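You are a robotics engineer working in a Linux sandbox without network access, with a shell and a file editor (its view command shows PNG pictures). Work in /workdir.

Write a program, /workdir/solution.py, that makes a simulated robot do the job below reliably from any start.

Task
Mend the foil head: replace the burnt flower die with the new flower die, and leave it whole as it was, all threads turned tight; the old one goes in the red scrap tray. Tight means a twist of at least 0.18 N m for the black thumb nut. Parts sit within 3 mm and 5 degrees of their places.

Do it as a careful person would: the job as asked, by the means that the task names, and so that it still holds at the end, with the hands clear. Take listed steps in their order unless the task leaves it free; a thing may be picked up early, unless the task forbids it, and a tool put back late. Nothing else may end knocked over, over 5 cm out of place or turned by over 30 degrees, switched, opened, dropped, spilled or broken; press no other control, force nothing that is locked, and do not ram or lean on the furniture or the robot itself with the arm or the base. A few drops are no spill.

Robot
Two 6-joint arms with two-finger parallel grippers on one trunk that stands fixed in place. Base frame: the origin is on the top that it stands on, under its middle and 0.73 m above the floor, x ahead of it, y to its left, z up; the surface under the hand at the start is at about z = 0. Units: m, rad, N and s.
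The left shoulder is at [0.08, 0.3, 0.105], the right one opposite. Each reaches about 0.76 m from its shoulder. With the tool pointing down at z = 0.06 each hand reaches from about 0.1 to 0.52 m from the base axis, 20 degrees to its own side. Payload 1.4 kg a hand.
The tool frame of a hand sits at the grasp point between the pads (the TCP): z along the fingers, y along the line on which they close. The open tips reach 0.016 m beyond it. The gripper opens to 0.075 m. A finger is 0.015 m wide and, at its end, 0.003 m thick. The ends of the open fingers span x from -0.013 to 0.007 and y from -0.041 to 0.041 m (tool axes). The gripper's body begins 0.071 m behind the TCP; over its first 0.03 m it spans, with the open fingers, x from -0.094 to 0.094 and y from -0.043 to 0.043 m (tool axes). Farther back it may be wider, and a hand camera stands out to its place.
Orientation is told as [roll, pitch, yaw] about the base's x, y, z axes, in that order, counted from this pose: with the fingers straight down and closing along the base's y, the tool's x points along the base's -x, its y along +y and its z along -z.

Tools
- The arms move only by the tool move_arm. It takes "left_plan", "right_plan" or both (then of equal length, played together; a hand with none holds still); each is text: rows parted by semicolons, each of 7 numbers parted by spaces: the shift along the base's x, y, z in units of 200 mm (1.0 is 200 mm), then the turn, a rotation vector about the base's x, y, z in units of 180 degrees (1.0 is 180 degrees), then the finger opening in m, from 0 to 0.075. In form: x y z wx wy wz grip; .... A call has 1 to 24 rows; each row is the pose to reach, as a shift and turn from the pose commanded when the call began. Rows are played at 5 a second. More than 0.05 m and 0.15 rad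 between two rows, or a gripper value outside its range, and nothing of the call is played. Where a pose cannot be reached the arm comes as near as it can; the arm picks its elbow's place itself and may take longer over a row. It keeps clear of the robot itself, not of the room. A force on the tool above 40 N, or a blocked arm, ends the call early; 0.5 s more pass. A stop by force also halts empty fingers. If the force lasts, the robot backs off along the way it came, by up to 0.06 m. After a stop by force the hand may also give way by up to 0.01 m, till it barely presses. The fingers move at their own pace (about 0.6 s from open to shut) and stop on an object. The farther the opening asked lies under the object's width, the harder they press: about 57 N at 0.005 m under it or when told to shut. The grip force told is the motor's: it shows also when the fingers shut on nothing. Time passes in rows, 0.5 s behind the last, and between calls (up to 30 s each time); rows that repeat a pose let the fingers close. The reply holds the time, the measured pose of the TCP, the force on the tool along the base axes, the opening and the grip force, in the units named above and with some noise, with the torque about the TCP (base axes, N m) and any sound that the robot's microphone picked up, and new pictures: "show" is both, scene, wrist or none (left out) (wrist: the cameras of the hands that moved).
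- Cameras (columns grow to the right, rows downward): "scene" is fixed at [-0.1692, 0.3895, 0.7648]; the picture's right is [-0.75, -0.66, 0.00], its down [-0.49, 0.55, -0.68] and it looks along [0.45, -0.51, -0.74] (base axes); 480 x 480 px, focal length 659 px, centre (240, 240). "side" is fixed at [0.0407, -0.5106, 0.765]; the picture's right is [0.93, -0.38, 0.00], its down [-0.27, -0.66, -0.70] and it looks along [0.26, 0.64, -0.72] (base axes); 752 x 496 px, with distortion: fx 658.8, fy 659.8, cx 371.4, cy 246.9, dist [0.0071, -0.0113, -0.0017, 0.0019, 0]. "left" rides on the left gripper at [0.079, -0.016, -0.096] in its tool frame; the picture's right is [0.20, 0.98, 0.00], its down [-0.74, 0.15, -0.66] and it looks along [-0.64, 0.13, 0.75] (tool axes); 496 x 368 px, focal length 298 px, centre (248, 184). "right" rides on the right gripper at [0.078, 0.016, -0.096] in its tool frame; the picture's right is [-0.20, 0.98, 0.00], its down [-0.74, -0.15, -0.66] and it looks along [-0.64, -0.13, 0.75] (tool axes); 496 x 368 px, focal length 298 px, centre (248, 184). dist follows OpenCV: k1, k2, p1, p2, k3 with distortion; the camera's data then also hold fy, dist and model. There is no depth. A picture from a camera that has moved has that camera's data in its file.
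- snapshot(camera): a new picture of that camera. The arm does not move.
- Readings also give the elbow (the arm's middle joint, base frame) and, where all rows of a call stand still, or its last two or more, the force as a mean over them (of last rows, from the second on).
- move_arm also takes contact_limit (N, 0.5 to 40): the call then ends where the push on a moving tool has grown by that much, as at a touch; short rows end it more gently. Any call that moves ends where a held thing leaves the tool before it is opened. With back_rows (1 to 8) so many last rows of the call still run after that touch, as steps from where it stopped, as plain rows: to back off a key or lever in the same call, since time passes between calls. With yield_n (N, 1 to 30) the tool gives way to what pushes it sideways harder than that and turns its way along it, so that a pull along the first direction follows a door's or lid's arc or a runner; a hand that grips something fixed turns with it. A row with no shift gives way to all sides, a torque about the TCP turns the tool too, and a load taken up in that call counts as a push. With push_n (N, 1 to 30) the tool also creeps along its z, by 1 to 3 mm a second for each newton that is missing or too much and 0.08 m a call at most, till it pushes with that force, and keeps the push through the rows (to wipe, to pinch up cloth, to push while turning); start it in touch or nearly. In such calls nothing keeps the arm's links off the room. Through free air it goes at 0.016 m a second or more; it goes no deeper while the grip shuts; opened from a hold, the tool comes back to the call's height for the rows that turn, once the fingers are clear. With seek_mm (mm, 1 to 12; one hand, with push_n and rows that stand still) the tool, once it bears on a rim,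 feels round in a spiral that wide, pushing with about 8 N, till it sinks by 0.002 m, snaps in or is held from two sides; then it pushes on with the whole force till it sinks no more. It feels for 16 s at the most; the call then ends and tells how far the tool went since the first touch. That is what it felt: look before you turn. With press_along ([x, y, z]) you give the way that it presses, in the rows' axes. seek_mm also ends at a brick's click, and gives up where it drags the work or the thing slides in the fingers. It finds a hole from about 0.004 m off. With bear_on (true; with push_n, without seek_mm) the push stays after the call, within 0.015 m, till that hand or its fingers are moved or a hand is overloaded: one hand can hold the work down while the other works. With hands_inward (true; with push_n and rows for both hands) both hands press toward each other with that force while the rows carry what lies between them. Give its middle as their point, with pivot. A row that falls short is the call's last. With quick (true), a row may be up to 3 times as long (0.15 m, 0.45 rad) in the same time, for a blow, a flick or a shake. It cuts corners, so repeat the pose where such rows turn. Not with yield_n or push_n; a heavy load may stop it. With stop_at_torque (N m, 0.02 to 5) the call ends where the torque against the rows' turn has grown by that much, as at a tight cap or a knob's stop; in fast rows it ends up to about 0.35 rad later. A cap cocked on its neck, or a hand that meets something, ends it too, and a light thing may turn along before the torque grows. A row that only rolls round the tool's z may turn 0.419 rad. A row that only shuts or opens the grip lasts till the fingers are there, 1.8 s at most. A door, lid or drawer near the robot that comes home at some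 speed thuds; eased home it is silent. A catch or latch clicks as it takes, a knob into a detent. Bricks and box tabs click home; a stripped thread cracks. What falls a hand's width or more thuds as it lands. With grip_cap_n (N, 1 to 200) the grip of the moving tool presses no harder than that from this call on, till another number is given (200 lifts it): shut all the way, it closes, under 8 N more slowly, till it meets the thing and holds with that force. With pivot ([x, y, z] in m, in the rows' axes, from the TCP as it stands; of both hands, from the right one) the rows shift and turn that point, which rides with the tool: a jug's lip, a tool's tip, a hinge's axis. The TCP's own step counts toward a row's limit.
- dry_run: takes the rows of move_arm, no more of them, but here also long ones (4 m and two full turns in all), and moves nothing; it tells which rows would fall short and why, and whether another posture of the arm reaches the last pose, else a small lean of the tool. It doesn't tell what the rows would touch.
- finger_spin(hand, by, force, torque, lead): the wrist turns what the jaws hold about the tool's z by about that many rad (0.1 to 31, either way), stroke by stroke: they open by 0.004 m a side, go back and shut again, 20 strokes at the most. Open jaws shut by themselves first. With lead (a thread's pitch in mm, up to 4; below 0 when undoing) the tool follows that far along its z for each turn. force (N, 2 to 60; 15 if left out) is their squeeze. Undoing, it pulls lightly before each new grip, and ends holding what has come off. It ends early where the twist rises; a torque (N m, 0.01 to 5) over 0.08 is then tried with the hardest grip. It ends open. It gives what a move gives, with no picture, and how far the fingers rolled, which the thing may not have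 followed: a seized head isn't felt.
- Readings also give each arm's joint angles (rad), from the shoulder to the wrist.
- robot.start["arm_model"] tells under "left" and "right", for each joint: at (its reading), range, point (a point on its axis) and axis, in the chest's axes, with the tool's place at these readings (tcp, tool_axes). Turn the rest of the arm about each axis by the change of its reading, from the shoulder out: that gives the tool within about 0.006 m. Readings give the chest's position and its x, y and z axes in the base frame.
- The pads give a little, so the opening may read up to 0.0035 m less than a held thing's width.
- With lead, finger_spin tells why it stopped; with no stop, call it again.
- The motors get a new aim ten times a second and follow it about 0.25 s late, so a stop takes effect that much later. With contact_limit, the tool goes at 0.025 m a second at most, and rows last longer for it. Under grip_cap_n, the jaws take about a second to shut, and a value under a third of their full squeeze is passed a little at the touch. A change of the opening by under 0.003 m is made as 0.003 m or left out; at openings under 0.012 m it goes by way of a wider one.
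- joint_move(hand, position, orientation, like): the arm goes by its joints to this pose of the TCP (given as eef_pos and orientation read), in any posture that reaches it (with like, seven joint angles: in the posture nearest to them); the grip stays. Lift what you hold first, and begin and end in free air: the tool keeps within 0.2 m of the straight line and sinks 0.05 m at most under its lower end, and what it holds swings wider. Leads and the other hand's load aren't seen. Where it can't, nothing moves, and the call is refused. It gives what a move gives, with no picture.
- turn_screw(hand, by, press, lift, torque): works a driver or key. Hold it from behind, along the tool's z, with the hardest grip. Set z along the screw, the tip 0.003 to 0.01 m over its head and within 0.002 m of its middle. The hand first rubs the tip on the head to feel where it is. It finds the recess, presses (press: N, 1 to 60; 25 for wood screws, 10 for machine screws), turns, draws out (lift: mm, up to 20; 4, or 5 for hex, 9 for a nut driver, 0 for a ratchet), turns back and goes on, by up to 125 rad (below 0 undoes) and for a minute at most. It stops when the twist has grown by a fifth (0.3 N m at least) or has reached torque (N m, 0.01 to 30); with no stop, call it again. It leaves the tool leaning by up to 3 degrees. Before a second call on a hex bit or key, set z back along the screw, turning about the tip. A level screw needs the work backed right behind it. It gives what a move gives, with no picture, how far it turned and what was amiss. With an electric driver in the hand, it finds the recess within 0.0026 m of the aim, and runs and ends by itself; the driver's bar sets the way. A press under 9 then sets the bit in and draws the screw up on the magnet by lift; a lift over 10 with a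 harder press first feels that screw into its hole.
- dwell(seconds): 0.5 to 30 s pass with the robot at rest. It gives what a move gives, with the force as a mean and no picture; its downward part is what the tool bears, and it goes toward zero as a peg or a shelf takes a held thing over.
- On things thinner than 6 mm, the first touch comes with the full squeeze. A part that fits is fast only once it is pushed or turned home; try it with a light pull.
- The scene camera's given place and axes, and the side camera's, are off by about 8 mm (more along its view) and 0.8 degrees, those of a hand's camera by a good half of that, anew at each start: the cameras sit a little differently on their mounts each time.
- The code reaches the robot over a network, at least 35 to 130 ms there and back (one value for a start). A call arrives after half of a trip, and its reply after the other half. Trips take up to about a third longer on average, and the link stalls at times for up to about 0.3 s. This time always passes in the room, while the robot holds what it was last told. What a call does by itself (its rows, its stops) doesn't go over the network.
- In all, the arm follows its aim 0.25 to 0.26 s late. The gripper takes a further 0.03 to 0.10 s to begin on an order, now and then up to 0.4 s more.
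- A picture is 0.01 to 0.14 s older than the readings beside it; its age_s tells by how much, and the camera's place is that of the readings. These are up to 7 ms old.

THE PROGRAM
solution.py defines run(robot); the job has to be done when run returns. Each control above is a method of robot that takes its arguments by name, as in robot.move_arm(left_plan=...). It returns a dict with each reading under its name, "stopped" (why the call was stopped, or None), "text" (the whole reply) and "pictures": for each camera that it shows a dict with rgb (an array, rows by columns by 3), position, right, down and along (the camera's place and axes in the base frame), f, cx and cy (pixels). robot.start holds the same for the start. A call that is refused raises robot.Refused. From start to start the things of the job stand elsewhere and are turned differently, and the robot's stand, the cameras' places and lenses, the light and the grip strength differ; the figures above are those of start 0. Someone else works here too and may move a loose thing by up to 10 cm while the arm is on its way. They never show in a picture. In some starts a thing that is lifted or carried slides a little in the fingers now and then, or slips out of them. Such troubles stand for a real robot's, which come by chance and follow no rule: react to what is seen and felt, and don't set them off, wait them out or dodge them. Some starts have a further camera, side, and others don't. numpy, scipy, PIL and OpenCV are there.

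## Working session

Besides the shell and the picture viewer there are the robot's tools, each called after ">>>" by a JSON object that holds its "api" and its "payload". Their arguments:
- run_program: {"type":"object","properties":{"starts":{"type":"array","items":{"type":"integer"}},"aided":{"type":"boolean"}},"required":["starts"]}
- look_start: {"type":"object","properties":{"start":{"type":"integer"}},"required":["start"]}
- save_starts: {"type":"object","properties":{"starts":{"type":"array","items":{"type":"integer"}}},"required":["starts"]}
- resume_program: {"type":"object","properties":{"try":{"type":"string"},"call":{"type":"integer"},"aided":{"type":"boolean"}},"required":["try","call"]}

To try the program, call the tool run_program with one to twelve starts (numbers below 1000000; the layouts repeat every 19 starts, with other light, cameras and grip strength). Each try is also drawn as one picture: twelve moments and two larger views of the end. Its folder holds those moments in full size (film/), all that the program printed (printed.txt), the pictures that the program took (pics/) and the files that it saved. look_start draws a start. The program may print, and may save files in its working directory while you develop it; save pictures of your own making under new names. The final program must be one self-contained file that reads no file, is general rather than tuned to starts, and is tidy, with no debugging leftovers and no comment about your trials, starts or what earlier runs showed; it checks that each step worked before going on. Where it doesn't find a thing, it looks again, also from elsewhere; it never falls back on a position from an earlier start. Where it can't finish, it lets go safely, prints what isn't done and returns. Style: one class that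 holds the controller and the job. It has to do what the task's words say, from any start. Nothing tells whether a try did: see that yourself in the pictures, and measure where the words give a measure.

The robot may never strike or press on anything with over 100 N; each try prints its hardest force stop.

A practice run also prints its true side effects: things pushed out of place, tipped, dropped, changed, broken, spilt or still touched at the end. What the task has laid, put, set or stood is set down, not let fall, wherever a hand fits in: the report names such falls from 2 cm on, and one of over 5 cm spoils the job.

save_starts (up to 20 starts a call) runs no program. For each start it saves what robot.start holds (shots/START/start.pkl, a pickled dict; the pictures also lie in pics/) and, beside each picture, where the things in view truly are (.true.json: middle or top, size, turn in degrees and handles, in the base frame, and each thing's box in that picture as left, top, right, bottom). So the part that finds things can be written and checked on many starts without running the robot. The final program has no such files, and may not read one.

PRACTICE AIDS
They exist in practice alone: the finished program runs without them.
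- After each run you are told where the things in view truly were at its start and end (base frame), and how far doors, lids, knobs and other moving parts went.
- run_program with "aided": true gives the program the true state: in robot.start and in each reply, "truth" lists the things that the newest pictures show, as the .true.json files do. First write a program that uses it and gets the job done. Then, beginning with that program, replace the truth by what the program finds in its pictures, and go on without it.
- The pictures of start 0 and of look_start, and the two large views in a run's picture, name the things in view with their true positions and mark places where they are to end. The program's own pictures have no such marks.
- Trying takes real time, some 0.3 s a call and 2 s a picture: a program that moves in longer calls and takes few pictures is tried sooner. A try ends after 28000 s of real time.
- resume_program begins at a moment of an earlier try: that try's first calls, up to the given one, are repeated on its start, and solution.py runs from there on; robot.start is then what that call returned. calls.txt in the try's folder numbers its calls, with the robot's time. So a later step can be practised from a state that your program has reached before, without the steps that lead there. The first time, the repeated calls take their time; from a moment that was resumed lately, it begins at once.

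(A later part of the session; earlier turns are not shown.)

```bash
cd /workdir && sed -n 420,880p solution.py
```

```text
def search(view, model, guesses, reach, doubt, others=(), level=False, tries=5):
    """Slide each guessed pose over the picture by up to reach pixels, fit the best ones and give the best fit.

    With level the guesses keep their height, else their distance from the camera."""
    maps, steps, eye = edge_maps(view), np.arange(-reach, reach + 1, 2, dtype=int), view.pose[:3, 3]
    found = []
    for pose in guesses:
        _, pixels, normals = visible_edges(view, model, pose, whole=True)
        every = max(1, len(pixels) // 200)
        pixels, normals = pixels[::every].round().astype(int) + 1, normals[::every]
        layer = np.round(np.arctan2(normals[:, 1], normals[:, 0]) * 12 / np.pi).astype(int) % 12
        u, v = (np.clip(pixels[:, [i]] + steps, 0, view.size[i] + 1) for i in (0, 1))
        score = maps[layer[:, None, None], v[:, :, None], u[:, None, :]].mean(0)
        row, column = np.unravel_index(score.argmax(), score.shape)
        middle = apply(pose, model.points.mean(0))
        pixel = project(view, middle) + (steps[column], steps[row])
        way = ray(view, pixel)
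        place = on_level(view, pixel, middle[2]) if level else eye + way * norm(middle - eye) / norm(way)
        found.append((score.max(), frame(pose[:3, :3], pose[:3, 3] + place - middle)))
    found.sort(key=lambda item: -item[0])
    return max((fit(view, model, pose, doubt, others) for _, pose in found[:tries]),
               key=lambda result: result.match * result.count ** 0.3)


def scatter(pose, doubt, count, seed=0):
    draws = np.random.default_rng(seed).normal(size=(count - 1, 6))
    return [pose] + [nudge(pose, draw * doubt) for draw in draws]


def polish(view, model, found, doubt, others=()):
    """Get a fit out of a false match with neighbouring edges by starting it again from nearby."""
    for seed in range(4):
        guesses = scatter(found.pose, np.minimum(spread(4, 5, 2.5, 1.5), doubt), 30, seed)
        other = search(view, model, guesses, 10, doubt, others, tries=6)
        if other.match < found.match + 0.01:
            break
        found = other
    return found


# ---------------------------------------------------------------- colours, and the table from above

CELL = 0.004
TABLE = np.dstack([*np.mgrid[-10:150, -165:165] * CELL, np.zeros((160, 330))])


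def ramp(value, start, end):
    return np.clip((value - start) / (end - start), 0, 1)


def from_above(view, picture, z=0.0, unseen=0.0):
    """The picture as it lies on the cells of the table, raised to z."""
    pixels = project(view, TABLE + UP * z)
    seen = in_sight(view, pixels) & (norm(TABLE - view.pose[:3, 3], axis=-1) < 2.1 * view.pose[2, 3])
    return np.where(seen, cv2.remap(picture, pixels.astype(np.float32), None, cv2.INTER_LINEAR), unseen)


def cell_of(points):
    index = np.clip(((points - TABLE[0, 0]) / CELL)[..., :2].round().astype(int), 0, np.array(TABLE.shape[:2]) - 1)
    return index[..., 0], index[..., 1]


def colours(view):
    """How much each pixel looks like the wooden table or, set against it, grey, dark, gold or red (0 to 1)."""
    if view.colours is None:
        red, green, blue = cv2.split(np.log(cv2.GaussianBlur(view.rgb.astype(np.float32), (0, 0), 1.2) + 6))
        tint = np.dstack([red - blue, red + blue - 2 * green, green])
        sample = from_above(view, np.ascontiguousarray(tint[..., 0]), unseen=9)
        near = (sample < 0.75) & (TABLE[..., 0] < 0.4)
        sample = np.c_[tuple(from_above(view, np.ascontiguousarray(layer))[near] for layer in cv2.split(tint))]
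        wood = np.array([np.percentile(sample[:, 0], 70), 0, 0]) if len(sample) else np.zeros(3)
        for _ in range(6):
            alike = sample[(abs(sample[:, :2] - wood[:2]) < (0.1, 0.2)).all(1)]
            wood = np.median(alike, axis=0) if len(alike) else wood
        warmth, hue, light = cv2.split((tint - wood).astype(np.float32))
        view.colours = {"wood": ramp(abs(warmth - 0.03), 0.2, 0.14) * ramp(abs(hue), 0.22, 0.15),
                        "grey": ramp(warmth, -0.1, -0.22), "dark": ramp(light, -0.35, -0.75),
                        "gold": ramp(hue, -0.12, -0.3) * ramp(warmth, 0.05, 0.25),
                        "red": ramp(hue, 0.3, 0.5) * ramp(warmth, 0.1, 0.3)}
    return view.colours


def patches(view, thing, wanted, count=4):
    """Upright poses, among the wanted cells, at which the picture shows a patch of the thing's colour and size."""
    sort, poses = thing.kind, []
    size = int(norm(sort.half) / CELL) + 6
    x, y = np.mgrid[-size:size + 1, -size:size + 1] * CELL
    yaws = np.arange(0, 2 * np.pi / sort.turns, 0.1)
    for colour in thing.colours:
        picture, scores = from_above(view, colours(view)[colour], 0.6 * sort.height, 0.15), []
        for cos, sin in zip(np.cos(yaws), np.sin(yaws)):
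            beyond = np.maximum(abs(x * cos + y * sin) - sort.half[0], abs(y * cos - x * sin) - sort.half[1])
            inside, around = beyond < 0, (beyond > 0.006) & (beyond < 0.018)
            scores.append(cv2.filter2D(picture, -1, inside / inside.sum() - 0.8 * around / around.sum()))
        best = np.max(scores, axis=0) * wanted
        for _ in range(count):
            cell = np.unravel_index(best.argmax(), best.shape)
            if best[cell] > 0.12:
                poses.append(flat(TABLE[cell], yaws[np.argmax([score[cell] for score in scores])]))
                best[norm(TABLE - TABLE[cell], axis=-1) < 0.015 + sort.half[1]] = 0
    return poses


def graded(view, thing, model, found):
    """Score a fit by its edges, by its colour and by how much of the thing is in sight. Only the new die shines."""
    pixels = project(view, apply(found.pose, thing.kind.hull * (0.75, 0.75, 0.6) + UP * 0.3 * thing.kind.height))
    u, v = pixels[in_sight(view, pixels)].round().astype(int).T
    own, gold = (np.max([colours(view)[name][v, u] for name in names], axis=0).sum() / max(len(u), 1)
                 for names in (thing.colours, ["gold"]))
    colour = ramp(own, 0, 0.2)
    if thing.kind is DIE:
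        colour *= ramp(gold, 0.2, 0.36) if "gold" in thing.colours else ramp(gold, 0.45, 0.32)
    in_view = found.count / max(len(visible_edges(view, model, found.pose, whole=True)[0]), 1)
    found.score, found.view = min(found.match, found.least + 0.2) * colour * min(1, in_view / 0.4), view
    return found


def best_of(fits):
    return max(fits, key=lambda found: found.score, default=Record(score=0.0))


def toppled(sort, pose, tilt):
    """A small part that has fallen over where it would stand at this pose."""
    axes = pose[:3, :3] @ turn((0, tilt, 0))
    return frame(axes, pose[:3, 3] - axes[:, 2] * (1, 1, 0) * sort.waist - UP * (sort.model.points @ axes[2]).min())


def detect(view, thing, model, wanted, others=(), tilt=0.0):
    """Fits of a thing that stands on one of the wanted cells, or has fallen over there by tilt."""
    sort, fits = thing.kind, []
    for pose in patches(view, thing, wanted):
        reach = int(0.016 * view.focal[0] / norm(pose[:3, 3] - view.pose[:3, 3])) // 2 * 2
        guesses = ([toppled(sort, spun(pose, yaw), tilt) for yaw in np.arange(0, 2 * np.pi, 0.17)] if tilt else
                   [spun(pose, i * 0.003 / sort.half[0]) for i in range(-5, 6)])
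        found = search(view, model, guesses, reach, spread(10, 5, 6 if tilt else 2, 6), others, level=True)
        fits.append(graded(view, thing, model, found))
    return fits


# ---------------------------------------------------------------- the arm's geometry

JOINTS = [0, 1, 3, 4, 5, 6]
DEAD_BAND = np.array([7, 17, 17, 12, 13, 20]) * 1e-3       # rad by which friction holds each joint back
SAG = np.array([0, 30, -42, 48, 0, 0]) * 1e-3              # rad by which the links hang off their readings
JOINT_DOUBT = np.array([20, 20, 25, 35, 30, 50]) * 1e-3
LOCAL_ERROR = np.diag(spread(1.0, 1.0, 0.3, 0.3) ** 2)
ROW_UNITS = np.array([0.2, 0.2, 0.2, np.pi, np.pi, np.pi])


def make_chain(start, hand):
    model = start["arm_model"][hand]
    chest = frame(np.array(start["chest axes"], float).T, start["chest position"])
    axes = np.array(model["axis"])[JOINTS] @ chest[:3, :3].T
    tool = frame(Rotation.from_matrix(np.array(model["tool_axes"]).T).as_matrix(), model["tcp"])
    return Record(rest=np.array(model["at"])[JOINTS], limits=np.array(model["range"])[JOINTS] + (0.04, -0.04),
                  points=apply(chest, np.array(model["point"])[JOINTS]), tool=chest @ tool,
                  axes=axes / norm(axes, axis=1, keepdims=True))


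def forward(chain, joints):
    """The tool's pose and the Jacobian at these joint angles."""
    link, axes, points = np.eye(4), [], []
    for axis, point, angle in zip(chain.axes, chain.points, joints - chain.rest):
        axes.append(link[:3, :3] @ axis)
        points.append(apply(link, point))
        rotation = turn(axis * angle)
        link = link @ frame(rotation, point - rotation @ point)
    tool = link @ chain.tool
    return tool, np.vstack([np.cross(axes, tool[:3, 3] - np.array(points)).T, np.transpose(axes)])


def solve(chain, pose):
    """Joint angles for a pose, or as near as the limits allow; the place goes before the direction."""
    joints, scale = chain.rest.copy(), np.array([1, 1, 1, 0.03, 0.03, 0.03])
    way = pose[:2, 3] - chain.points[0, :2]
    joints[0] = np.arctan2(way[1], way[0]) * chain.axes[0, 2]
    joints[5] = wrap(yaw_of(pose) - np.arctan2(way[1], way[0])) * chain.axes[5, 2]
    for _ in range(40):
        joints = np.clip(joints, *chain.limits.T)
        tool, jacobian = forward(chain, joints)
        miss, free = offset(pose, tool), np.ones(6)
        for _ in range(2):
            slope = jacobian * scale[:, None] * free
            step = np.linalg.solve(slope.T @ slope + 1e-6 * np.eye(6), slope.T @ (miss * scale))
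            free = free * ~((joints <= chain.limits[:, 0]) & (step < 0) | (joints >= chain.limits[:, 1]) & (step > 0))
        if abs(step).max() < 2e-4:
            break
        joints = joints + step * min(1, 0.3 / abs(step).max())
    return Record(joints=joints, jacobian=jacobian, tool=tool, short=norm(miss[:3]), lean=norm(miss[3:]))


def shiver(jacobian):
    """The tool's step when all joints turn by their dead band, in the senses that move the tool least."""
    steps = [jacobian @ (DEAD_BAND * (1, *signs)) for signs in itertools.product((1, -1), repeat=5)]
    return min(steps, key=lambda step: norm(step * (1, 1, 1, 0.15, 0.15, 0.15)))


# ---------------------------------------------------------------- the controller and the job

OPEN, NUT_OPENING = 0.075, 0.045
REACH, MOST_ROLL, MOST_LEAN = 0.42, 1.95, 0.66              # m from the shoulder; rad of the tool
LEANS = np.linspace(-MOST_LEAN, MOST_LEAN, 5)
TRAVEL_HEIGHT, LOOK_HEIGHT = 0.085, 0.15
HOLD_DOUBT = np.r_[np.array([3, 0.7, 2]) * MM, np.radians([0.7, 4, 0.7])]
END_GRIP = 0.062                                            # m from its middle at which a plate is held by its end
STROKE = 1.42                                               # rad of roll to either side in turning a nut
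TWIST_AIM, TWIST_LEAST = 0.38, 0.27                         # N m; the job asks for 0.18
FAIR = 0.38                                                 # least score of a fit that is believed
SURE = 0.55                                                 # score, over three pictures, that ends a search
TRIES = 7


class FoilHeadMender:
    """Drives the two arms, keeps track of where things are, and does the job step by step.

    The readings differ from the hands' true poses by some millimetres and degrees. Each arm therefore learns its
    own error from what its camera sees, and all poses here are true ("believed") ones unless named command or read.
    A step that goes wrong raises RuntimeError and is then taken up again from wherever its part has got to.
    """

    def __init__(self, robot):
        self.robot, self.reading = robot, robot.start
        self.fixed_cameras = [name for name in robot.start["pictures"] if name not in SIDE]
        self.arms = {hand: Record(chain=make_chain(robot.start, hand), command=self.read_pose(hand), grip=OPEN,
                                  trim=np.zeros(6), bare_trim=np.zeros(6), rests=0, mount=None, nominal=None,
                                  sightings=[], fitted=None, held=None, hold=None) for hand in SIDE}
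        self.head = self.thing("foil head", BASE, ["grey"])
        self.tray = self.thing("scrap tray", TRAY, ["red"])
        self.new_die = self.thing("new die", DIE, ["gold"], (0, 0, 16))
        self.old_die = self.thing("burnt die", DIE, ["dark", "grey"], (0, 0, 16))
        self.frame = self.thing("die frame", FRAME, ["grey", "dark"], (0, 0, 24))
        self.guide = self.thing("foil guide", GUIDE, ["grey"], (0, 0, 34))
        self.nuts = [self.thing(name, NUT, ["grey", "dark"], (x, 0, 44))
                     for name, x in (("first thumb nut", -STUD_X), ("second thumb nut", STUD_X))]
        self.stack = [self.old_die, self.frame, self.guide, *self.nuts]
        self.parts = [self.new_die, *self.stack]
        self.leeway, self.mishaps, self.chance = np.ones(TABLE.shape[:2]), 0, np.random.default_rng(0)

    @staticmethod
    def thing(name, sort, its_colours, seat=(0, 0, 0)):
        """A thing is "loose", on the "head", in a "hand", in the "tray" or "lost"; spot is the place kept for it."""
        return Record(name=name, kind=sort, colours=its_colours, seat=frame(place=np.array(seat) * MM),
                      pose=None, where="lost", spot=None, gripped=None, tried={}, flipped=False)

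    # ---- readings

    def call(self, control, **arguments):
        try:
            reply = getattr(self.robot, control)(**arguments)
        except self.robot.Refused as refusal:
            raise RuntimeError(f"the robot refused {control}: {refusal}") from refusal
        if "left_eef_pos" in reply:
            self.reading = reply
        return reply

    def read_pose(self, hand):
        axes = Rotation.from_euler("xyz", self.reading[hand + "_orientation"]).as_matrix() @ FINGERS_DOWN
        return frame(axes, self.reading[hand + "_eef_pos"])

    def gap(self, hand):
        return self.reading[hand + "_finger_gap"]

    # ---- each arm's error, as a Gaussian process over its poses

    def error_terms(self, hand, read):
        jacobian = solve(self.arms[hand].chain, read).jacobian
        mount = np.kron(np.diag([0.001, 0.005]), read[:3, :3])
        basis = np.hstack([jacobian * JOINT_DOUBT, mount, np.eye(6)[:, :3] * (0.012, 0.012, 0.002)])
        return Record(mean=jacobian @ SAG, basis=basis, place=np.r_[read[:3, 3], 0.057 * read[:3, :3].ravel()] / 0.07)

    def error(self, hand, read):
        here, fitted = self.error_terms(hand, read), self.arms[hand].fitted
        if fitted is None:
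            return here.mean
        closeness = np.exp(-0.5 * norm(fitted.places - here.place, axis=1) ** 2)
        return here.mean + here.basis @ fitted.gains + LOCAL_ERROR @ (closeness @ fitted.weights)

    def learn(self, view, found, true, doubt):
        """A thing that is known to be at true, within doubt, was found elsewhere: the difference is the arm's."""
        arm, seen = self.arms[view.hand], self.error_terms(view.hand, view.read)
        lever = np.eye(6)
        lever[:3, 3:] = np.cross(np.eye(3), found.pose[:3, 3] - view.tool[:3, 3])
        unsure = 4 * inv(found.information + np.diag(spread(20, 20, 5, 5) ** -2)) + np.diag(doubt ** 2)
        seen.doubt = lever @ unsure @ lever.T + np.diag(spread(0.5, 0.4, 0.15, 0.15) ** 2)
        seen.miss = offset(true @ inv(found.pose) @ view.tool, view.read) - seen.mean
        arm.sightings = arm.sightings[-79:] + [seen]
        basis, places = np.vstack([s.basis for s in arm.sightings]), np.array([s.place for s in arm.sightings])
        closeness = np.exp(-0.5 * norm(places[:, None] - places, axis=-1) ** 2)
        table = basis @ basis.T + np.kron(closeness, LOCAL_ERROR) + block_diag(*(s.doubt for s in arm.sightings))
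        weights = np.linalg.solve(table, np.concatenate([s.miss for s in arm.sightings]))
        arm.fitted = Record(places=places, gains=basis.T @ weights, weights=weights.reshape(-1, 6))

    def believed(self, hand, read=None):
        read = self.read_pose(hand) if read is None else read
        return nudge(read, self.error(hand, read))

    def command_for(self, hand, pose):
        """The command that takes the hand to a pose, leaning where the joints end, with the arm's posture there."""
        command = nudge(pose, -self.error(hand, nudge(pose, -self.error(hand, pose))))
        posture = solve(self.arms[hand].chain, command)
        return (command if posture.lean < 0.002 and posture.short < 0.5 * MM else posture.tool), posture

    # ---- moving

    def plan(self, hand, commands):
        arm = self.arms[hand]
        rows = [np.r_[offset(command, arm.command) / ROW_UNITS, arm.grip] for command in commands]
        return {hand + "_plan": ";".join(" ".join(f"{value:.5f}" for value in row) for row in rows)}

    def play(self, hand, commands, **options):
        """Play commanded poses as rows; False if the robot ended them early."""
        arm = self.arms[hand]
        rows = [arm.command]
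        for command in commands:
            start, step = rows[-1], offset(command, rows[-1])
            count = int(max(norm(step[:3]) / 0.048, norm(step[3:]) / 0.147)) + 1
            rows += [nudge(start, step * (i + 1) / count) for i in range(count)]
        for first in range(1, len(rows), 24):
            batch = rows[first:first + 24]
            reply = self.call("move_arm", **self.plan(hand, batch), **options)
            early = bool(reply["stopped"]) or "out of reach" in reply["text"]
            if "out of reach" in reply["text"]:
                arm.trim = arm.bare_trim = np.zeros(6)
            arm.command = nudge(self.read_pose(hand), -arm.trim) if early else batch[-1]
            if arm.held and self.gap(hand) < min(0.6 * arm.held.kind.width, arm.held.kind.width - 6 * MM):
                raise RuntimeError(f"the {self.part_with(hand, 'lost').name} slipped out of the fingers")
            if early:
                return False
        return True

    def follow(self, hand, poses, **options):
        """Go through the poses, each joint commanded ahead by what friction holds it back."""
        joints, lead, commands = solve(self.arms[hand].chain, self.read_pose(hand)).joints, 0, []
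        for pose in poses:
            command, posture = self.command_for(hand, pose)
            lead = np.clip(lead + 5 * (posture.joints - joints), -DEAD_BAND, DEAD_BAND)
            joints = posture.joints
            commands.append(nudge(command, posture.jacobian @ lead))
        return self.play(hand, commands + [commands[-1], command], **options)

    def shoulder(self, hand):
        return self.arms[hand].chain.points[0, :2]

    def radius(self, hand, pose):
        return norm(pose[:2, 3] - self.shoulder(hand))

    def bearing(self, hand, pose):
        return np.arctan2(*(pose[:2, 3] - self.shoulder(hand))[::-1])

    def awkward(self, hand, pose):
        """How far a place lies outside the band in which the hand has room to work all round it."""
        return max(0, 0.23 - norm(pose[:2, 3]), abs(self.radius(hand, pose) - 0.295) - 0.06)

    def roll_of(self, hand, pose):
        return wrap(yaw_of(pose) - self.bearing(hand, pose))

    def track(self, hand, start, end, pace=0.025, bow=0.0):
        """Poses from start to end, bowed towards the robot but off its body, turning the way that the wrist can."""
        yaw = self.bearing(hand, end) + self.roll_of(hand, end) - self.bearing(hand, start) - self.roll_of(hand, start)
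        rest = offset(spun(end, -yaw), start)
        count = int(max(norm(rest[:3]) / pace, (abs(yaw) + norm(rest[3:])) / 0.135)) + 1
        poses = [spun(nudge(start, rest * share), yaw * share) for share in np.arange(1, count + 1) / count]
        off_shoulder = min(self.radius(hand, start), self.radius(hand, end), 0.2)
        off_trunk = min(norm(start[:2, 3]), norm(end[:2, 3]), 0.2)
        for i, pose in enumerate(poses):
            bowed = pose[0, 3] - bow * apart(start, end) * np.sin(np.pi * (i + 1) / count)
            pose[0, 3] = max(bowed, np.sqrt(max(0, off_trunk ** 2 - pose[1, 3] ** 2)))
            pose[:2, 3] += (pose[:2, 3] - self.shoulder(hand)) * max(0, off_shoulder / self.radius(hand, pose) - 1)
        return poses

    def move(self, hand, pose, pace=0.012):
        return self.follow(hand, self.track(hand, self.believed(hand), pose, pace))

    def shake(self, hand, poses, first=1.1, last=1.1):
        """Go through the poses while all joints swing by about their dead band, which takes the friction out."""
        commands, step = [], shiver(self.command_for(hand, poses[0])[1].jacobian)
        for i, (pose, size) in enumerate(zip(poses, np.linspace(first, last, len(poses)))):
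            command = self.command_for(hand, pose)[0]
            commands += [nudge(command, step * size * (-1) ** i)] * 2
        return self.play(hand, commands + [command])

    def settle(self, hand, pose, within=1.2 * MM):
        """Come to rest at a pose in free air. Where the hand then rests shows how far its load pulls it off."""
        arm = self.arms[hand]
        for _ in range(4):
            free = self.shake(hand, [pose] * 11, 1.9, 0.4)
            miss = offset(self.read_pose(hand), arm.command)
            if not free or norm(miss[:3]) > 9 * MM:
                raise RuntimeError(f"something is in the way of the {hand} hand")
            arm.rests += 1
            self.retrim(hand, np.clip(arm.trim - miss / min(arm.rests, 3), -spread(8, 14, 2, 2), spread(8, 14, 2, 2)))
            if norm(miss * (1, 1, 0.7, 0.05, 0.05, 0.06)) < within:
                return

    def retrim(self, hand, trim):
        """Set the step by which the robot's own command is kept off ours, to make up for the arm's sag."""
        arm = self.arms[hand]
        arm.command, arm.trim = nudge(arm.command, arm.trim - trim), trim

    def set_grip(self, hand, opening):
        arm = self.arms[hand]
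        if arm.grip != opening:
            arm.grip = opening
            self.play(hand, [arm.command] * 2)

    # ---- keeping clear of things

    def placed(self, skip=None):
        """The things that lie in known places."""
        return [thing for thing in (self.head, self.tray, *self.parts)
                if thing is not skip and thing.where not in ("hand", "lost")]

    def ground(self, points, margin, skip=None):
        """The height of the known things under these points, each grown sideways by margin."""
        height = np.zeros(points.shape[:-1])
        for thing in self.placed(skip):
            height = np.maximum(height, heights(thing.kind, thing.pose, points, margin))
        return height

    def clearance(self, points, margin, skip=None):
        return (points[:, 2] - self.ground(points, margin, skip)).min()

    def crowding(self, points):
        """How far these points reach in among things that are not the job's, which lean away from the robot.

        What stands tall between the shoulders is the robot itself, of which it keeps clear on its own."""
        nearer = points - np.outer(points[:, 2], (0.45, 0, 0))
        leeway = np.maximum(self.leeway[cell_of(points)], self.leeway[cell_of(nearer)])
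        return 0.02 - leeway[(points[:, 0] > 0.115) | (points[:, 2] < 0.04)].min(initial=0.02)

    def with_wrist(self, hand, tool, body):
        """These points of the tool frame, and those of the wrist's motor, which juts out away from the shoulder."""
        wrist = tool @ WRIST
        return np.vstack([apply(tool, body), apply(flat(wrist[:3, 3], self.bearing(hand, wrist)), MOTOR)])

    def route(self, hand, goal, bows):
        """Poses that lead over the known things and round the others; a held part stays low, so as not to fall far."""
        def crowded(bow):
            way = self.track(hand, start, goal, 0.015, bow)
            return 0.03 * bow + sum(self.crowding(self.with_wrist(hand, pose, body)) for pose in way)

        arm, start, body = self.arms[hand], self.believed(hand), gripper_points(self.gap(hand))
        if arm.held:
            body = np.vstack([body, apply(arm.hold, arm.held.kind.hull)])
        way = [start] + self.track(hand, start, goal, 0.015, min(bows, key=crowded))
        level = np.array([pose[2, 3] - self.clearance(apply(pose, body), 0.012) + 0.015 for pose in way])
        if not arm.held and apart(start, goal) > 0.04:
            level = np.maximum(level, TRAVEL_HEIGHT)
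        level[1:-1] = np.maximum.reduce([level[:-2], level[1:-1], level[2:]])
        level[[0, -1]] = np.maximum(level[[0, -1]], (start[2, 3], goal[2, 3]))
        level = np.minimum(np.maximum.accumulate(level), np.maximum.accumulate(level[::-1])[::-1])
        if apart(start, goal) < 0.006 and norm(offset(goal, start)[3:]) < 0.12:
            level = np.minimum(level, max(start[2, 3], goal[2, 3]))
        poses = [start]
        for pose, before, z in zip(way + [goal], np.r_[start[2, 3], level], np.r_[level, goal[2, 3]]):
            corner = at_height(pose, before) if z < before else at_height(poses[-1], z)
            for stop in (corner, at_height(pose, z)):
                if abs(stop - poses[-1]).max() > 1e-4:
                    poses += self.track(hand, poses[-1], stop, 0.02)
        return poses[1:] or [goal]
```

```bash
cd /workdir && sed -n 880,1290p solution.py
```

```text
        return poses[1:] or [goal]

    def travel(self, hand, goal):
        """Go to a pose. Where the robot's own body bars the way, go on from there bowed away from it."""
        for bows in ((0, 0.12, 0.24, 0.36), (-0.12,)):
            self.follow(hand, self.route(hand, goal, bows))
            if norm(offset(goal, self.believed(hand))[:3]) < 0.022:
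                return
            if "robot's body" not in self.reading["text"]:
                break
        raise RuntimeError(f"the {hand} hand did not get to where it was sent")

    def reaches(self, hand, pose):
        """Whether the arm can come down to this pose, as its geometry and, near its body, the robot itself tell."""
        command, posture = self.command_for(hand, pose)
        if posture.short > MM or posture.lean > 0.06 or abs(self.roll_of(hand, pose)) > MOST_ROLL:
            return False
        wrist = pose @ frame(place=(0, 0, -0.2))
        if min(self.radius(hand, pose), self.radius(hand, wrist), norm(pose[:2, 3]), norm(wrist[:2, 3])) > 0.21:
            return True
        above = at_height(command, TRAVEL_HEIGHT)
        way = self.track(hand, at_height(self.read_pose(hand), TRAVEL_HEIGHT), above)[::-5][::-1] + [command]
        text = self.call("dry_run", **self.plan(hand, way))["text"]
        short = re.search(r"fall short: row ([\d, ]+)", text)
        return not short or max(map(int, re.findall(r"\d+", short[1]))) < len(way) - 1

    @staticmethod
    def rest_pose(hand, yaw=0.0):
        return pointing_down((0.25, SIDE[hand] * 0.33, LOOK_HEIGHT), yaw)

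    def park(self, hand):
        if norm(offset(self.believed(hand), self.rest_pose(hand)) * (1, 1, 1, 0.1, 0.1, 0.1)) > 0.03:
            self.travel(hand, self.rest_pose(hand))

    def use(self, hand):
        """Get the other arm out of this one's way."""
        self.park(next(other for other in SIDE if other != hand))
        return hand

    def nearest_hand(self, pose):
        return min(SIDE, key=lambda hand: self.radius(hand, pose))

    # ---- seeing

    def calibrate_camera(self, hand):
        """Find where the hand's camera truly sits from how it sees the fingers."""
        arm = self.arms[hand]
        for yaw in (0, -0.8, 0.8):
            self.move(hand, self.rest_pose(hand, yaw), 0.025)
            picture = self.call("snapshot", camera=hand)["pictures"][hand]
            arm.nominal = inv(self.read_pose(hand)) @ camera_pose(picture)
            model = fingers(self.gap(hand), arm.nominal[:3, 3])
            guesses = scatter(np.eye(4), spread(5, 5, 0, 0), 80)
            found = search(make_view(picture, arm.nominal), model, guesses, 30, spread(5, 5, 0.3, 0.3))
            arm.mount = inv(found.pose) @ arm.nominal
            if found.match > 0.75:
                return
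        raise RuntimeError(f"the {hand} camera does not show its fingers")

    def look(self, camera):
        picture = self.call("snapshot", camera=camera)["pictures"][camera]
        view = make_view(picture, camera_pose(picture))
        if camera in SIDE:
            arm = self.arms[camera]
            view.hand, view.read = camera, view.pose @ inv(arm.nominal)
            self.place_view(view)
            view.held = [(arm.held.kind.model, view.tool @ arm.hold)] if arm.held else []
            for hull in gripper_hulls(self.gap(camera)):
                cover(view, apply(view.tool, hull))
        return view

    def place_view(self, view):
        view.tool = self.believed(view.hand, view.read)
        view.pose = view.tool @ self.arms[view.hand].mount

    def sweep(self):
        """Pictures of the whole work place, first from the fixed cameras and then from both hands."""
        for hand in SIDE:
            self.park(hand)
        yield from map(self.look, self.fixed_cameras)
        for hand, side in SIDE.items():
            for y, yaw in ((0.33, 1.4), (0.33, 0), (0.33, -1.4), (0.13, -1.55), (0.13, -0.3)):
                self.travel(self.use(hand), pointing_down((0.25, side * y, LOOK_HEIGHT), side * yaw))
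                yield self.look(hand)

    def views_round(self, pose):
        """Pictures of a place from the nearest hand, turned to several sides."""
        hand = self.use(self.nearest_hand(pose))
        self.set_grip(hand, OPEN)
        for roll in (0, 1.2, -1.2) if self.radius(hand, pose) > 0.19 else (0.9, 1.7, -1.4):
            yaw = self.bearing(hand, pose) + roll
            way = pose[:2, 3] - 0.03 * np.array([np.cos(yaw), np.sin(yaw)]) - self.shoulder(hand)
            way[0] = max(way[0], 0.3 * abs(way[1]))
            for radius in np.linspace(np.clip(norm(way), 0.2, 0.36), 0.2, 6):
                tool = pointing_down((*(self.shoulder(hand) + way * radius / norm(way)), 0.12), yaw)
                if not self.room_for(hand, tool, OPEN)[1]:
                    break
            self.travel(hand, tool)
            yield self.look(hand)

    def model_of(self, thing, without=None):
        if thing is not self.head:
            return thing.kind.model
        parts = [part for part in self.parts if part.where == "head" and part is not without]
        return join(BASE.model, *(moved(part.kind.model, *(inv(thing.pose) @ part.pose)[:3, 3] / MM) for part in parts))

    def find_things(self):
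        """Find the head, the tray and the new die, and where the table is bare."""
        views = list(self.sweep())
        whole = join(BASE.model, *(moved(part.kind.model, *part.seat[:3, 3] / MM) for part in self.stack))
        fits = self.agreeing(views, self.head, whole)
        self.head.where = "loose"
        for part in self.stack:
            part.pose, part.where = self.seat_of(part), "head"
        for view, found in ((found.view, found) for found in fits if found.view.hand):
            found = polish(view, whole, found, spread(20, 20, 5, 5))
            if found.match > 0.55 and found.count > 400:
                self.learn(view, found, self.turned_like(self.head.pose, found.pose, 2), spread(1, 1, 0.5, 0.3))
        for view in views:
            if view.hand:
                self.place_view(view)
        for thing in (self.tray, self.new_die):
            self.agreeing(views, thing, thing.kind.model)
            thing.where = "loose"
        wood = [cv2.erode(from_above(view, colours(view)["wood"]), np.ones((5, 5))) for view in views]
        clear = (np.max(wood, axis=0) > 0.5) | (self.ground(TABLE, 0.035) > 0)
        clear = cv2.morphologyEx(clear.astype(np.uint8), cv2.MORPH_CLOSE, np.ones((3, 3)))
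        self.leeway = CELL * (distance_transform_edt(clear) - distance_transform_edt(1 - clear))

    def work_place(self, thing=None):
        """The cells within reach of a hand, without those on which other things stand."""
        within = np.min([norm(TABLE[..., :2] - self.shoulder(hand), axis=-1) for hand in SIDE], axis=0) < REACH + 0.09
        return within & (self.ground(TABLE, 0, thing) < 5 * MM)

    def agreeing(self, views, thing, model):
        """Put a thing where the most pictures agree that it is, and give their fits."""
        fits = [best_of(detect(view, thing, model, self.work_place(thing))) for view in views]
        fits = [found for found in fits if found.score > FAIR]
        groups = [[other for other in fits if apart(other.pose, found.pose) < 0.05 and other.score > found.score - 0.2
                   and abs(wrap(yaw_of(other.pose) - yaw_of(found.pose), 2 * np.pi / thing.kind.turns)) < 0.2]
                  for found in fits]
        if not groups:
            raise RuntimeError(f"the {thing.name} is nowhere to be seen")
        group = max(groups, key=lambda members: sum(found.score ** 3 for found in members))
        poses = [self.turned_like(found.pose, group[0].pose, thing.kind.turns) for found in group]
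        x, y, *_, yaw = np.median([offset(pose, poses[0]) for pose in poses], axis=0)
        thing.pose = flat((*(poses[0][:2, 3] + (x, y)), 0), yaw_of(poses[0]) + yaw)
        return group

    @staticmethod
    def turned_like(pose, other, turns):
        """Of the poses that look the same, the one that is nearest to the other."""
        poses = [pose @ flat((0, 0, 0), 2 * np.pi * i / turns) for i in range(turns)]
        return min(poses, key=lambda same: norm(offset(same, other)[3:]))

    def align(self, view, least=FAIR, wide=False):
        """Correct the arm and the view by how the picture shows the head; False if it does not show it well."""
        model, pose = self.model_of(self.head), self.head.pose
        found = fit(view, model, pose, spread(4, 4, 1.5, 1.5), view.held)
        if wide and found.match < 0.66:
            doubt = spread(20, 20, 5, 5)
            wider = polish(view, model, search(view, model, scatter(pose, spread(0, 7, 2.3, 3), 40), 60, doubt), doubt)
            found = wider if wider.match > found.match + 0.03 else found
        if found.match < least or found.count < 150:
            return False
        self.learn(view, found, pose, np.zeros(6))
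        view.pose, view.tool = (pose @ inv(found.pose) @ place for place in (view.pose, view.tool))
        return True

    def sight_head(self, hand, least=FAIR):
        view = self.look(hand)
        return view if self.align(view, least, wide=not view.held) else None

    def others(self, view, thing):
        """What may hide a thing in this picture."""
        return view.held + [(other.kind.model, other.pose) for other in self.placed(thing)]

    def single_out(self, view, thing):
        """Take the edges of the known things out of a picture, so that they are not mistaken for this thing's."""
        self.align(view, 0.5)
        for other in self.placed(thing):
            explain(view, other.kind.model, other.pose, self.others(view, other))

    def sight_thing(self, hand, thing):
        """Find a loose thing near where it is thought to be; if it is not there, it counts as lost."""
        view, model, level = self.look(hand), thing.kind.model, 4 * MM * (thing.where == "tray")
        if view.held:
            cover(view, apply(view.held[0][1], self.arms[hand].held.kind.hull))
        if self.lies_flat(thing.pose, level):
            guesses, reach, doubt = scatter(thing.pose, spread(0, 3, 1, 3), 16), 30, spread(10, 4, 1.5, 5)
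        else:
            self.single_out(view, thing)
            guesses, reach, doubt = scatter(thing.pose, spread(0, 3, 4, 4), 50), 16, spread(6, 4, 6, 6)
        found = graded(view, thing, model, search(view, model, guesses, reach, doubt, self.others(view, thing)))
        if found.score < FAIR and found.match < 0.8:
            thing.where = "lost"
            raise RuntimeError(f"the {thing.name} is not where it was")
        if self.lies_flat(thing.pose, level) and self.lies_flat(found.pose, level) and thing is not self.tray:
            self.learn(view, found, flat((*found.pose[:2, 3], level), yaw_of(found.pose)), spread(50, 1, 1, 30))
        thing.pose = self.levelled(self.believed(hand, view.read) @ inv(view.tool) @ found.pose, level)

    @staticmethod
    def lies_flat(pose, level=0.0):
        return tilt_of(pose) < 0.09 and abs(pose[2, 3] - level) < 0.009

    def levelled(self, pose, level=0.0):
        return flat((*pose[:2, 3], level), yaw_of(pose)) if self.lies_flat(pose, level) else pose

    def sight_hold(self, hand):
        """Measure how the held part sits in the fingers; False if it cannot be made out."""
        arm, view = self.arms[hand], self.look(hand)
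        view.pose, model = arm.mount, arm.held.kind.model
        found = fit(view, model, arm.hold, HOLD_DOUBT)
        if found.match < 0.68:
            wider = search(view, model, scatter(arm.hold, HOLD_DOUBT * 2.5, 80), 12, HOLD_DOUBT * 3)
            found = wider if wider.match > found.match + 0.05 else found
        if found.match > FAIR:
            arm.hold = found.pose
        return found.match > FAIR

    def on_seat(self, view, part):
        """Fits of a part on its studs or in its pocket, at any height."""
        seat, model = self.seat_of(part), part.kind.model
        fits = [fit(view, model, at_height(seat, z), spread(2, 3, 2, 1), self.others(view, part))
                for z in np.arange(seat[2, 3], self.entry_of(part), 2.5 * MM)]
        return [graded(view, part, model, found) for found in fits if self.is_on_seat(part, found.pose)]

    def is_on_seat(self, part, pose):
        seat = self.seat_of(part)
        return (apart(pose, seat) < 3.5 * MM and tilt_of(pose) < 0.12 and pose[2, 3] < self.entry_of(part) - 2 * MM
                and (part.kind is NUT or abs(wrap(yaw_of(pose) - yaw_of(seat), 2 * np.pi / part.kind.turns)) < 0.05))

    # ---- looking for what is lost

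    def fallen_on_things(self, part, near):
        """Poses in which a part that dropped near here may rest on other things or lean against them."""
        sort, poses = part.kind, []
        for draw in self.chance.normal(size=(2500, 4)) * self.chance.choice((0.25, 1), (2500, 1)):
            pose = flat((*(near[:2, 3] + 0.03 * draw[:2]), 0), yaw_of(near) + draw[2] * (9 if sort.falls else 0.35))
            if self.ground(apply(pose, sort.hull), 0, part).any():
                if sort.falls and self.chance.random() < 0.7:
                    pose = toppled(sort, pose, self.chance.choice(sort.falls))
                    poses.append(raised(pose, -self.clearance(apply(pose, sort.model.points), 0, part)))
                else:
                    poses.append(tipped(sort, pose, lambda points: self.ground(points, 0, part)))
        return poses

    def candidates(self, view, thing, near, span):
        """Fits of a lost thing on the table within span of a place."""
        wanted = self.work_place(thing) & (self.leeway > -0.01) & (norm(TABLE[..., :2] - near[:2, 3], axis=-1) < span)
        return [found for tilt in (0, *thing.kind.falls)
                for found in detect(view, thing, thing.kind.model, wanted, self.others(view, thing), tilt)
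                if found.score > FAIR and self.possible(thing, found.pose)]

    def possible(self, thing, pose):
        """Whether a thing can rest at this pose: on something, where nothing else stood, and off its look-alikes."""
        points = apply(pose, thing.kind.model.points)
        return (self.leeway[cell_of(points.mean(0))] > -0.005 and self.clearance(points, 3 * MM, thing) < 7 * MM
                and points[:, 2].min() > -7 * MM
                and not any(other.kind is thing.kind and apart(pose, other.pose) < 0.02 for other in self.placed(thing)))

    def weighed(self, thing, pose, views):
        """How well these pictures bear out that a thing is at this pose."""
        model, size = thing.kind.model, len(thing.kind.model.points)
        fits = [graded(view, thing, model, search(view, model, [pose], 6, spread(3, 3, 3, 3), self.others(view, thing)))
                for view in views]
        steps = [offset(found.pose, pose) for found in fits if found.score > FAIR and found.count > 0.15 * size]
        return Record(pose=nudge(pose, np.mean(steps or [np.zeros(6)], axis=0)), witnesses=len(steps), fits=fits,
                      score=sum((found.score - 0.3) * (found.count / size) ** 0.7 for found in fits))

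    def examine(self, thing, near, views):
        """The pose of a lost thing that best explains these pictures of a place."""
        model, fits = thing.kind.model, []
        for view in views:
            self.single_out(view, thing)
        guesses = self.fallen_on_things(thing, near) if thing is not self.tray else []
        for view in views:
            fits += self.candidates(view, thing, near, 0.2)
            if apart(near, self.seat_of(thing)) < 0.05:
                fits += self.on_seat(view, thing)
            for some in filter(None, (guesses[0::3], guesses[1::3], guesses[2::3])):
                found = search(view, model, some, 10, spread(8, 8, 10, 8), self.others(view, thing), tries=6)
                fits.append(polish(view, model, found, spread(8, 8, 10, 8), self.others(view, thing)))
        poses = [found.pose for found in fits if found.match > FAIR and self.possible(thing, found.pose)]
        best = best_of(self.weighed(thing, pose, views) for pose in poses)
        if best.score > 0:
            best = best_of([best, self.weighed(thing, best.pose, views)])
        return best

    def hints(self, thing):
        """Where to look for a lost thing: at its last place, and then wherever some picture shows the like of it."""
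        yield thing.pose
        fits = [found for view in self.sweep() for found in self.candidates(view, thing, thing.pose, 0.5)]
        backing = [sum(other.score ** 3 for other in fits if apart(other.pose, found.pose) < 0.035) for found in fits]
        yield from (fits[i].pose for i in np.argsort(backing)[::-1])

    def locate(self, thing):
        """Find a lost thing. The first find that is beyond doubt is taken, else the best on which two pictures agree."""
        thing.where, visited, finds = "lost", [], []
        for place in self.hints(thing):
            while len(visited) < 8 and all(apart(place, pose) > 0.03 for pose in visited):
                visited.append(place)
                found = self.examine(thing, place, list(self.views_round(place)))
                if found.score > 0.2:
                    place = found.pose
                    finds += [found] * (found.witnesses > 1)
                    if found.score > SURE:
                        break
            if best_of(finds).score > SURE:
                break
        if best_of(finds).score < 0.3:
            raise RuntimeError(f"the {thing.name} is nowhere to be seen")
        pose = best_of(finds).pose if thing.kind.falls else self.turned_like(best_of(finds).pose, thing.pose, 2)
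        seated = self.is_on_seat(thing, pose)
        thing.pose = at_height(self.seat_of(thing), pose[2, 3]) if seated else self.levelled(pose)
        thing.where = "head" if seated else "loose"
        if thing is self.guide:
            ridges = [fit(found.view, RIDGES, found.pose, spread(0.3, 0.3, 0.3, 0.3), widths=(1.5, 1))
                      for found in best_of(finds).fits]
            thing.flipped = sum((found.match - 0.3) * found.count for found in ridges) < 0

    # ---- gripping and setting down

    @staticmethod
    def opening_for(part):
        return min(OPEN, part.kind.width + 0.03)

    def room_for(self, hand, tool, gaps, skip=None):
        """How far the gripper at this pose and these gaps would reach into known things, and in among the others."""
        body = self.with_wrist(hand, tool, np.vstack([gripper_points(gap) for gap in np.ravel(gaps)]))
        return max(0, -self.clearance(body, 2.5 * MM, skip)), self.crowding(body)

    def grasp_for(self, hand, part):
        """Open the fingers for a part and give the tool pose to grip it from, leaning towards its axis."""
        sort, seated, options = part.kind, part.where == "head", []
        openings = (self.opening_for(part), 2 * sort.half[1] + 0.01)
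        shifts = (0, 0.009, -0.009) if sort is DIE and self.lies_flat(part.pose) else (0,)
        failed = [grasp for mishaps, grasp in part.tried.items() if mishaps < self.mishaps]
        for i, lean, tight, shift in itertools.product(range(sort.turns), LEANS, (0, 1), shifts):
            across, axis = part.pose[:3, :3] @ turn(UP * 2 * np.pi * i / sort.turns)[:, 1], part.pose[:3, 2]
            if abs(across[2]) > (0.75 if sort.falls else 0.45):
                continue
            down = (across * across[2] - UP) / np.sqrt(1 - across[2] ** 2)
            pitch = np.arctan2(np.cross(axis, down) @ across, -axis @ down)
            along = turn(across * lean) @ down
            place = apply(part.pose, UP * sort.waist) - along * (sort.grip - sort.waist)
            grasp = frame(np.c_[np.cross(across, along), across, along], place) @ frame(place=(shift, 0, 0))
            lift, crowding = self.room_for(hand, grasp, np.linspace(openings[tight], sort.width, 1 if seated else 3), part)
            cost = (abs(self.roll_of(hand, grasp)) + 4 * abs(across[2]) + 300 * lift + 30 * crowding + 0.8 * tight
                    + 4 * (abs(lean) if abs(pitch) < 0.5 else abs(wrap(pitch - lean)))
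                    + (sort.turns == 2 and part.gripped not in (None, i))
                    + 20 * abs(shift) + 40 * max(0, 0.17 - self.radius(hand, grasp), 0.13 - norm(grasp[:2, 3]))
                    + 3 * sum(norm(offset(grasp, other)[3:]) < 0.25 for other in failed))
            if crowding < 0.04 and lift < (9 if sort.falls else 6) * MM:
                options.append((cost, len(options), i, openings[tight], raised(grasp, lift)))
        for _, _, i, opening, grasp in sorted(options):
            if self.reaches(hand, grasp):
                if seated:
                    part.gripped = i
                elif not self.lies_flat(part.pose):
                    part.tried[self.mishaps] = grasp
                self.set_grip(hand, opening)
                return grasp
        if not seated:
            part.where = "lost"
            self.drag_out(hand, part)
        raise RuntimeError(f"the {part.name} lay where the {hand} hand could not grip it")

    def drag_starts(self, part, way):
        """Tool poses and gaps: shut fingers behind a small part or in a plate's window, open ones round a plate's end."""
        sort, pose = part.kind, part.pose
        if sort.falls:
            behind, yaw = apply(pose, UP * sort.height / 2) - way * (sort.width / 2 + 0.013), np.arctan2(way[1], way[0])
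            return [(pointing_down((*behind[:2], 0.022), yaw + i * np.pi / 2), 0.0) for i in range(4)]
        low = -np.clip(5 * pose[2, 1], -1, 1) * (sort.window - 7 * MM)
        starts = [(pointing_down((*apply(pose, (side * (0.013 - sort.window), low, 0))[:2], 0.018),
                                 yaw_of(pose) + (side < 0) * np.pi), 0.0) for side in (1, -1)]
        return starts + [(pointing_down(apply(pose, (x, 0, sort.grip)), yaw_of(pose) + yaw), OPEN)
                         for x in (END_GRIP, -END_GRIP) for yaw in (0, np.pi) if self.lies_flat(pose)]

    def drag_out(self, hand, part):
        """Push or draw a part that cannot be gripped out into the open."""
        hull, options = apply(part.pose, part.kind.hull), []
        for angle, far in itertools.product(yaw_of(part.pose) + np.arange(16) * np.pi / 8, (0.05, 0.09, 0.13)):
            way = np.array([np.cos(angle), np.sin(angle), 0])
            path = [way * length for length in np.linspace(0, far, 7)]
            blocked = [np.mean(self.ground(hull + step, 0, part) > hull[:, 2] + 5 * MM) for step in path]
            cost = (10 * (max(blocked) - blocked[0]) + 30 * self.crowding(hull + path[-1]) + 3 * far
                    + 3 * np.mean(self.ground(hull + path[-1], 0.022, part) > 0)
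                    + 6 * self.awkward(hand, frame(place=part.pose[:3, 3] + path[-1])))
            for start, gap in self.drag_starts(part, way):
                tools = [frame(start[:3, :3], start[:3, 3] + step) for step in path[::2]]
                lift, crowding = np.max([self.room_for(hand, tool, gap, part) for tool in tools], axis=0)
                if lift < (5 * MM if gap else max(8 * MM, hull[:, 2].mean() - 5 * MM)) and crowding < 0.035:
                    options.append((cost + 30 * (lift + crowding) + 0.1 * abs(self.roll_of(hand, start)), len(options),
                                    gap, raised(tools[0], lift), raised(tools[-1], lift)))
        for _, _, gap, start, end in sorted(options)[:60]:
            if self.reaches(hand, start) and self.reaches(hand, end):
                self.set_grip(hand, gap)
                self.travel(hand, raised(start, 0.06))
                self.settle(hand, raised(start, 0.05), 2 * MM)
                self.shake(hand, [raised(start, z) for z in np.linspace(0.045, 0, 11)])
                self.set_grip(hand, 0.0)
                self.shake(hand, self.track(hand, start, end, 4 * MM), 0.7, 0.7)
                part.pose = nudge(part.pose, 0.8 * offset(end, start))
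                return

    def close_on(self, hand, part):
        """Shut the fingers, which turns and shifts the part to lie square between them."""
        hold = inv(self.believed(hand)) @ part.pose
        self.set_grip(hand, 0.0)
```

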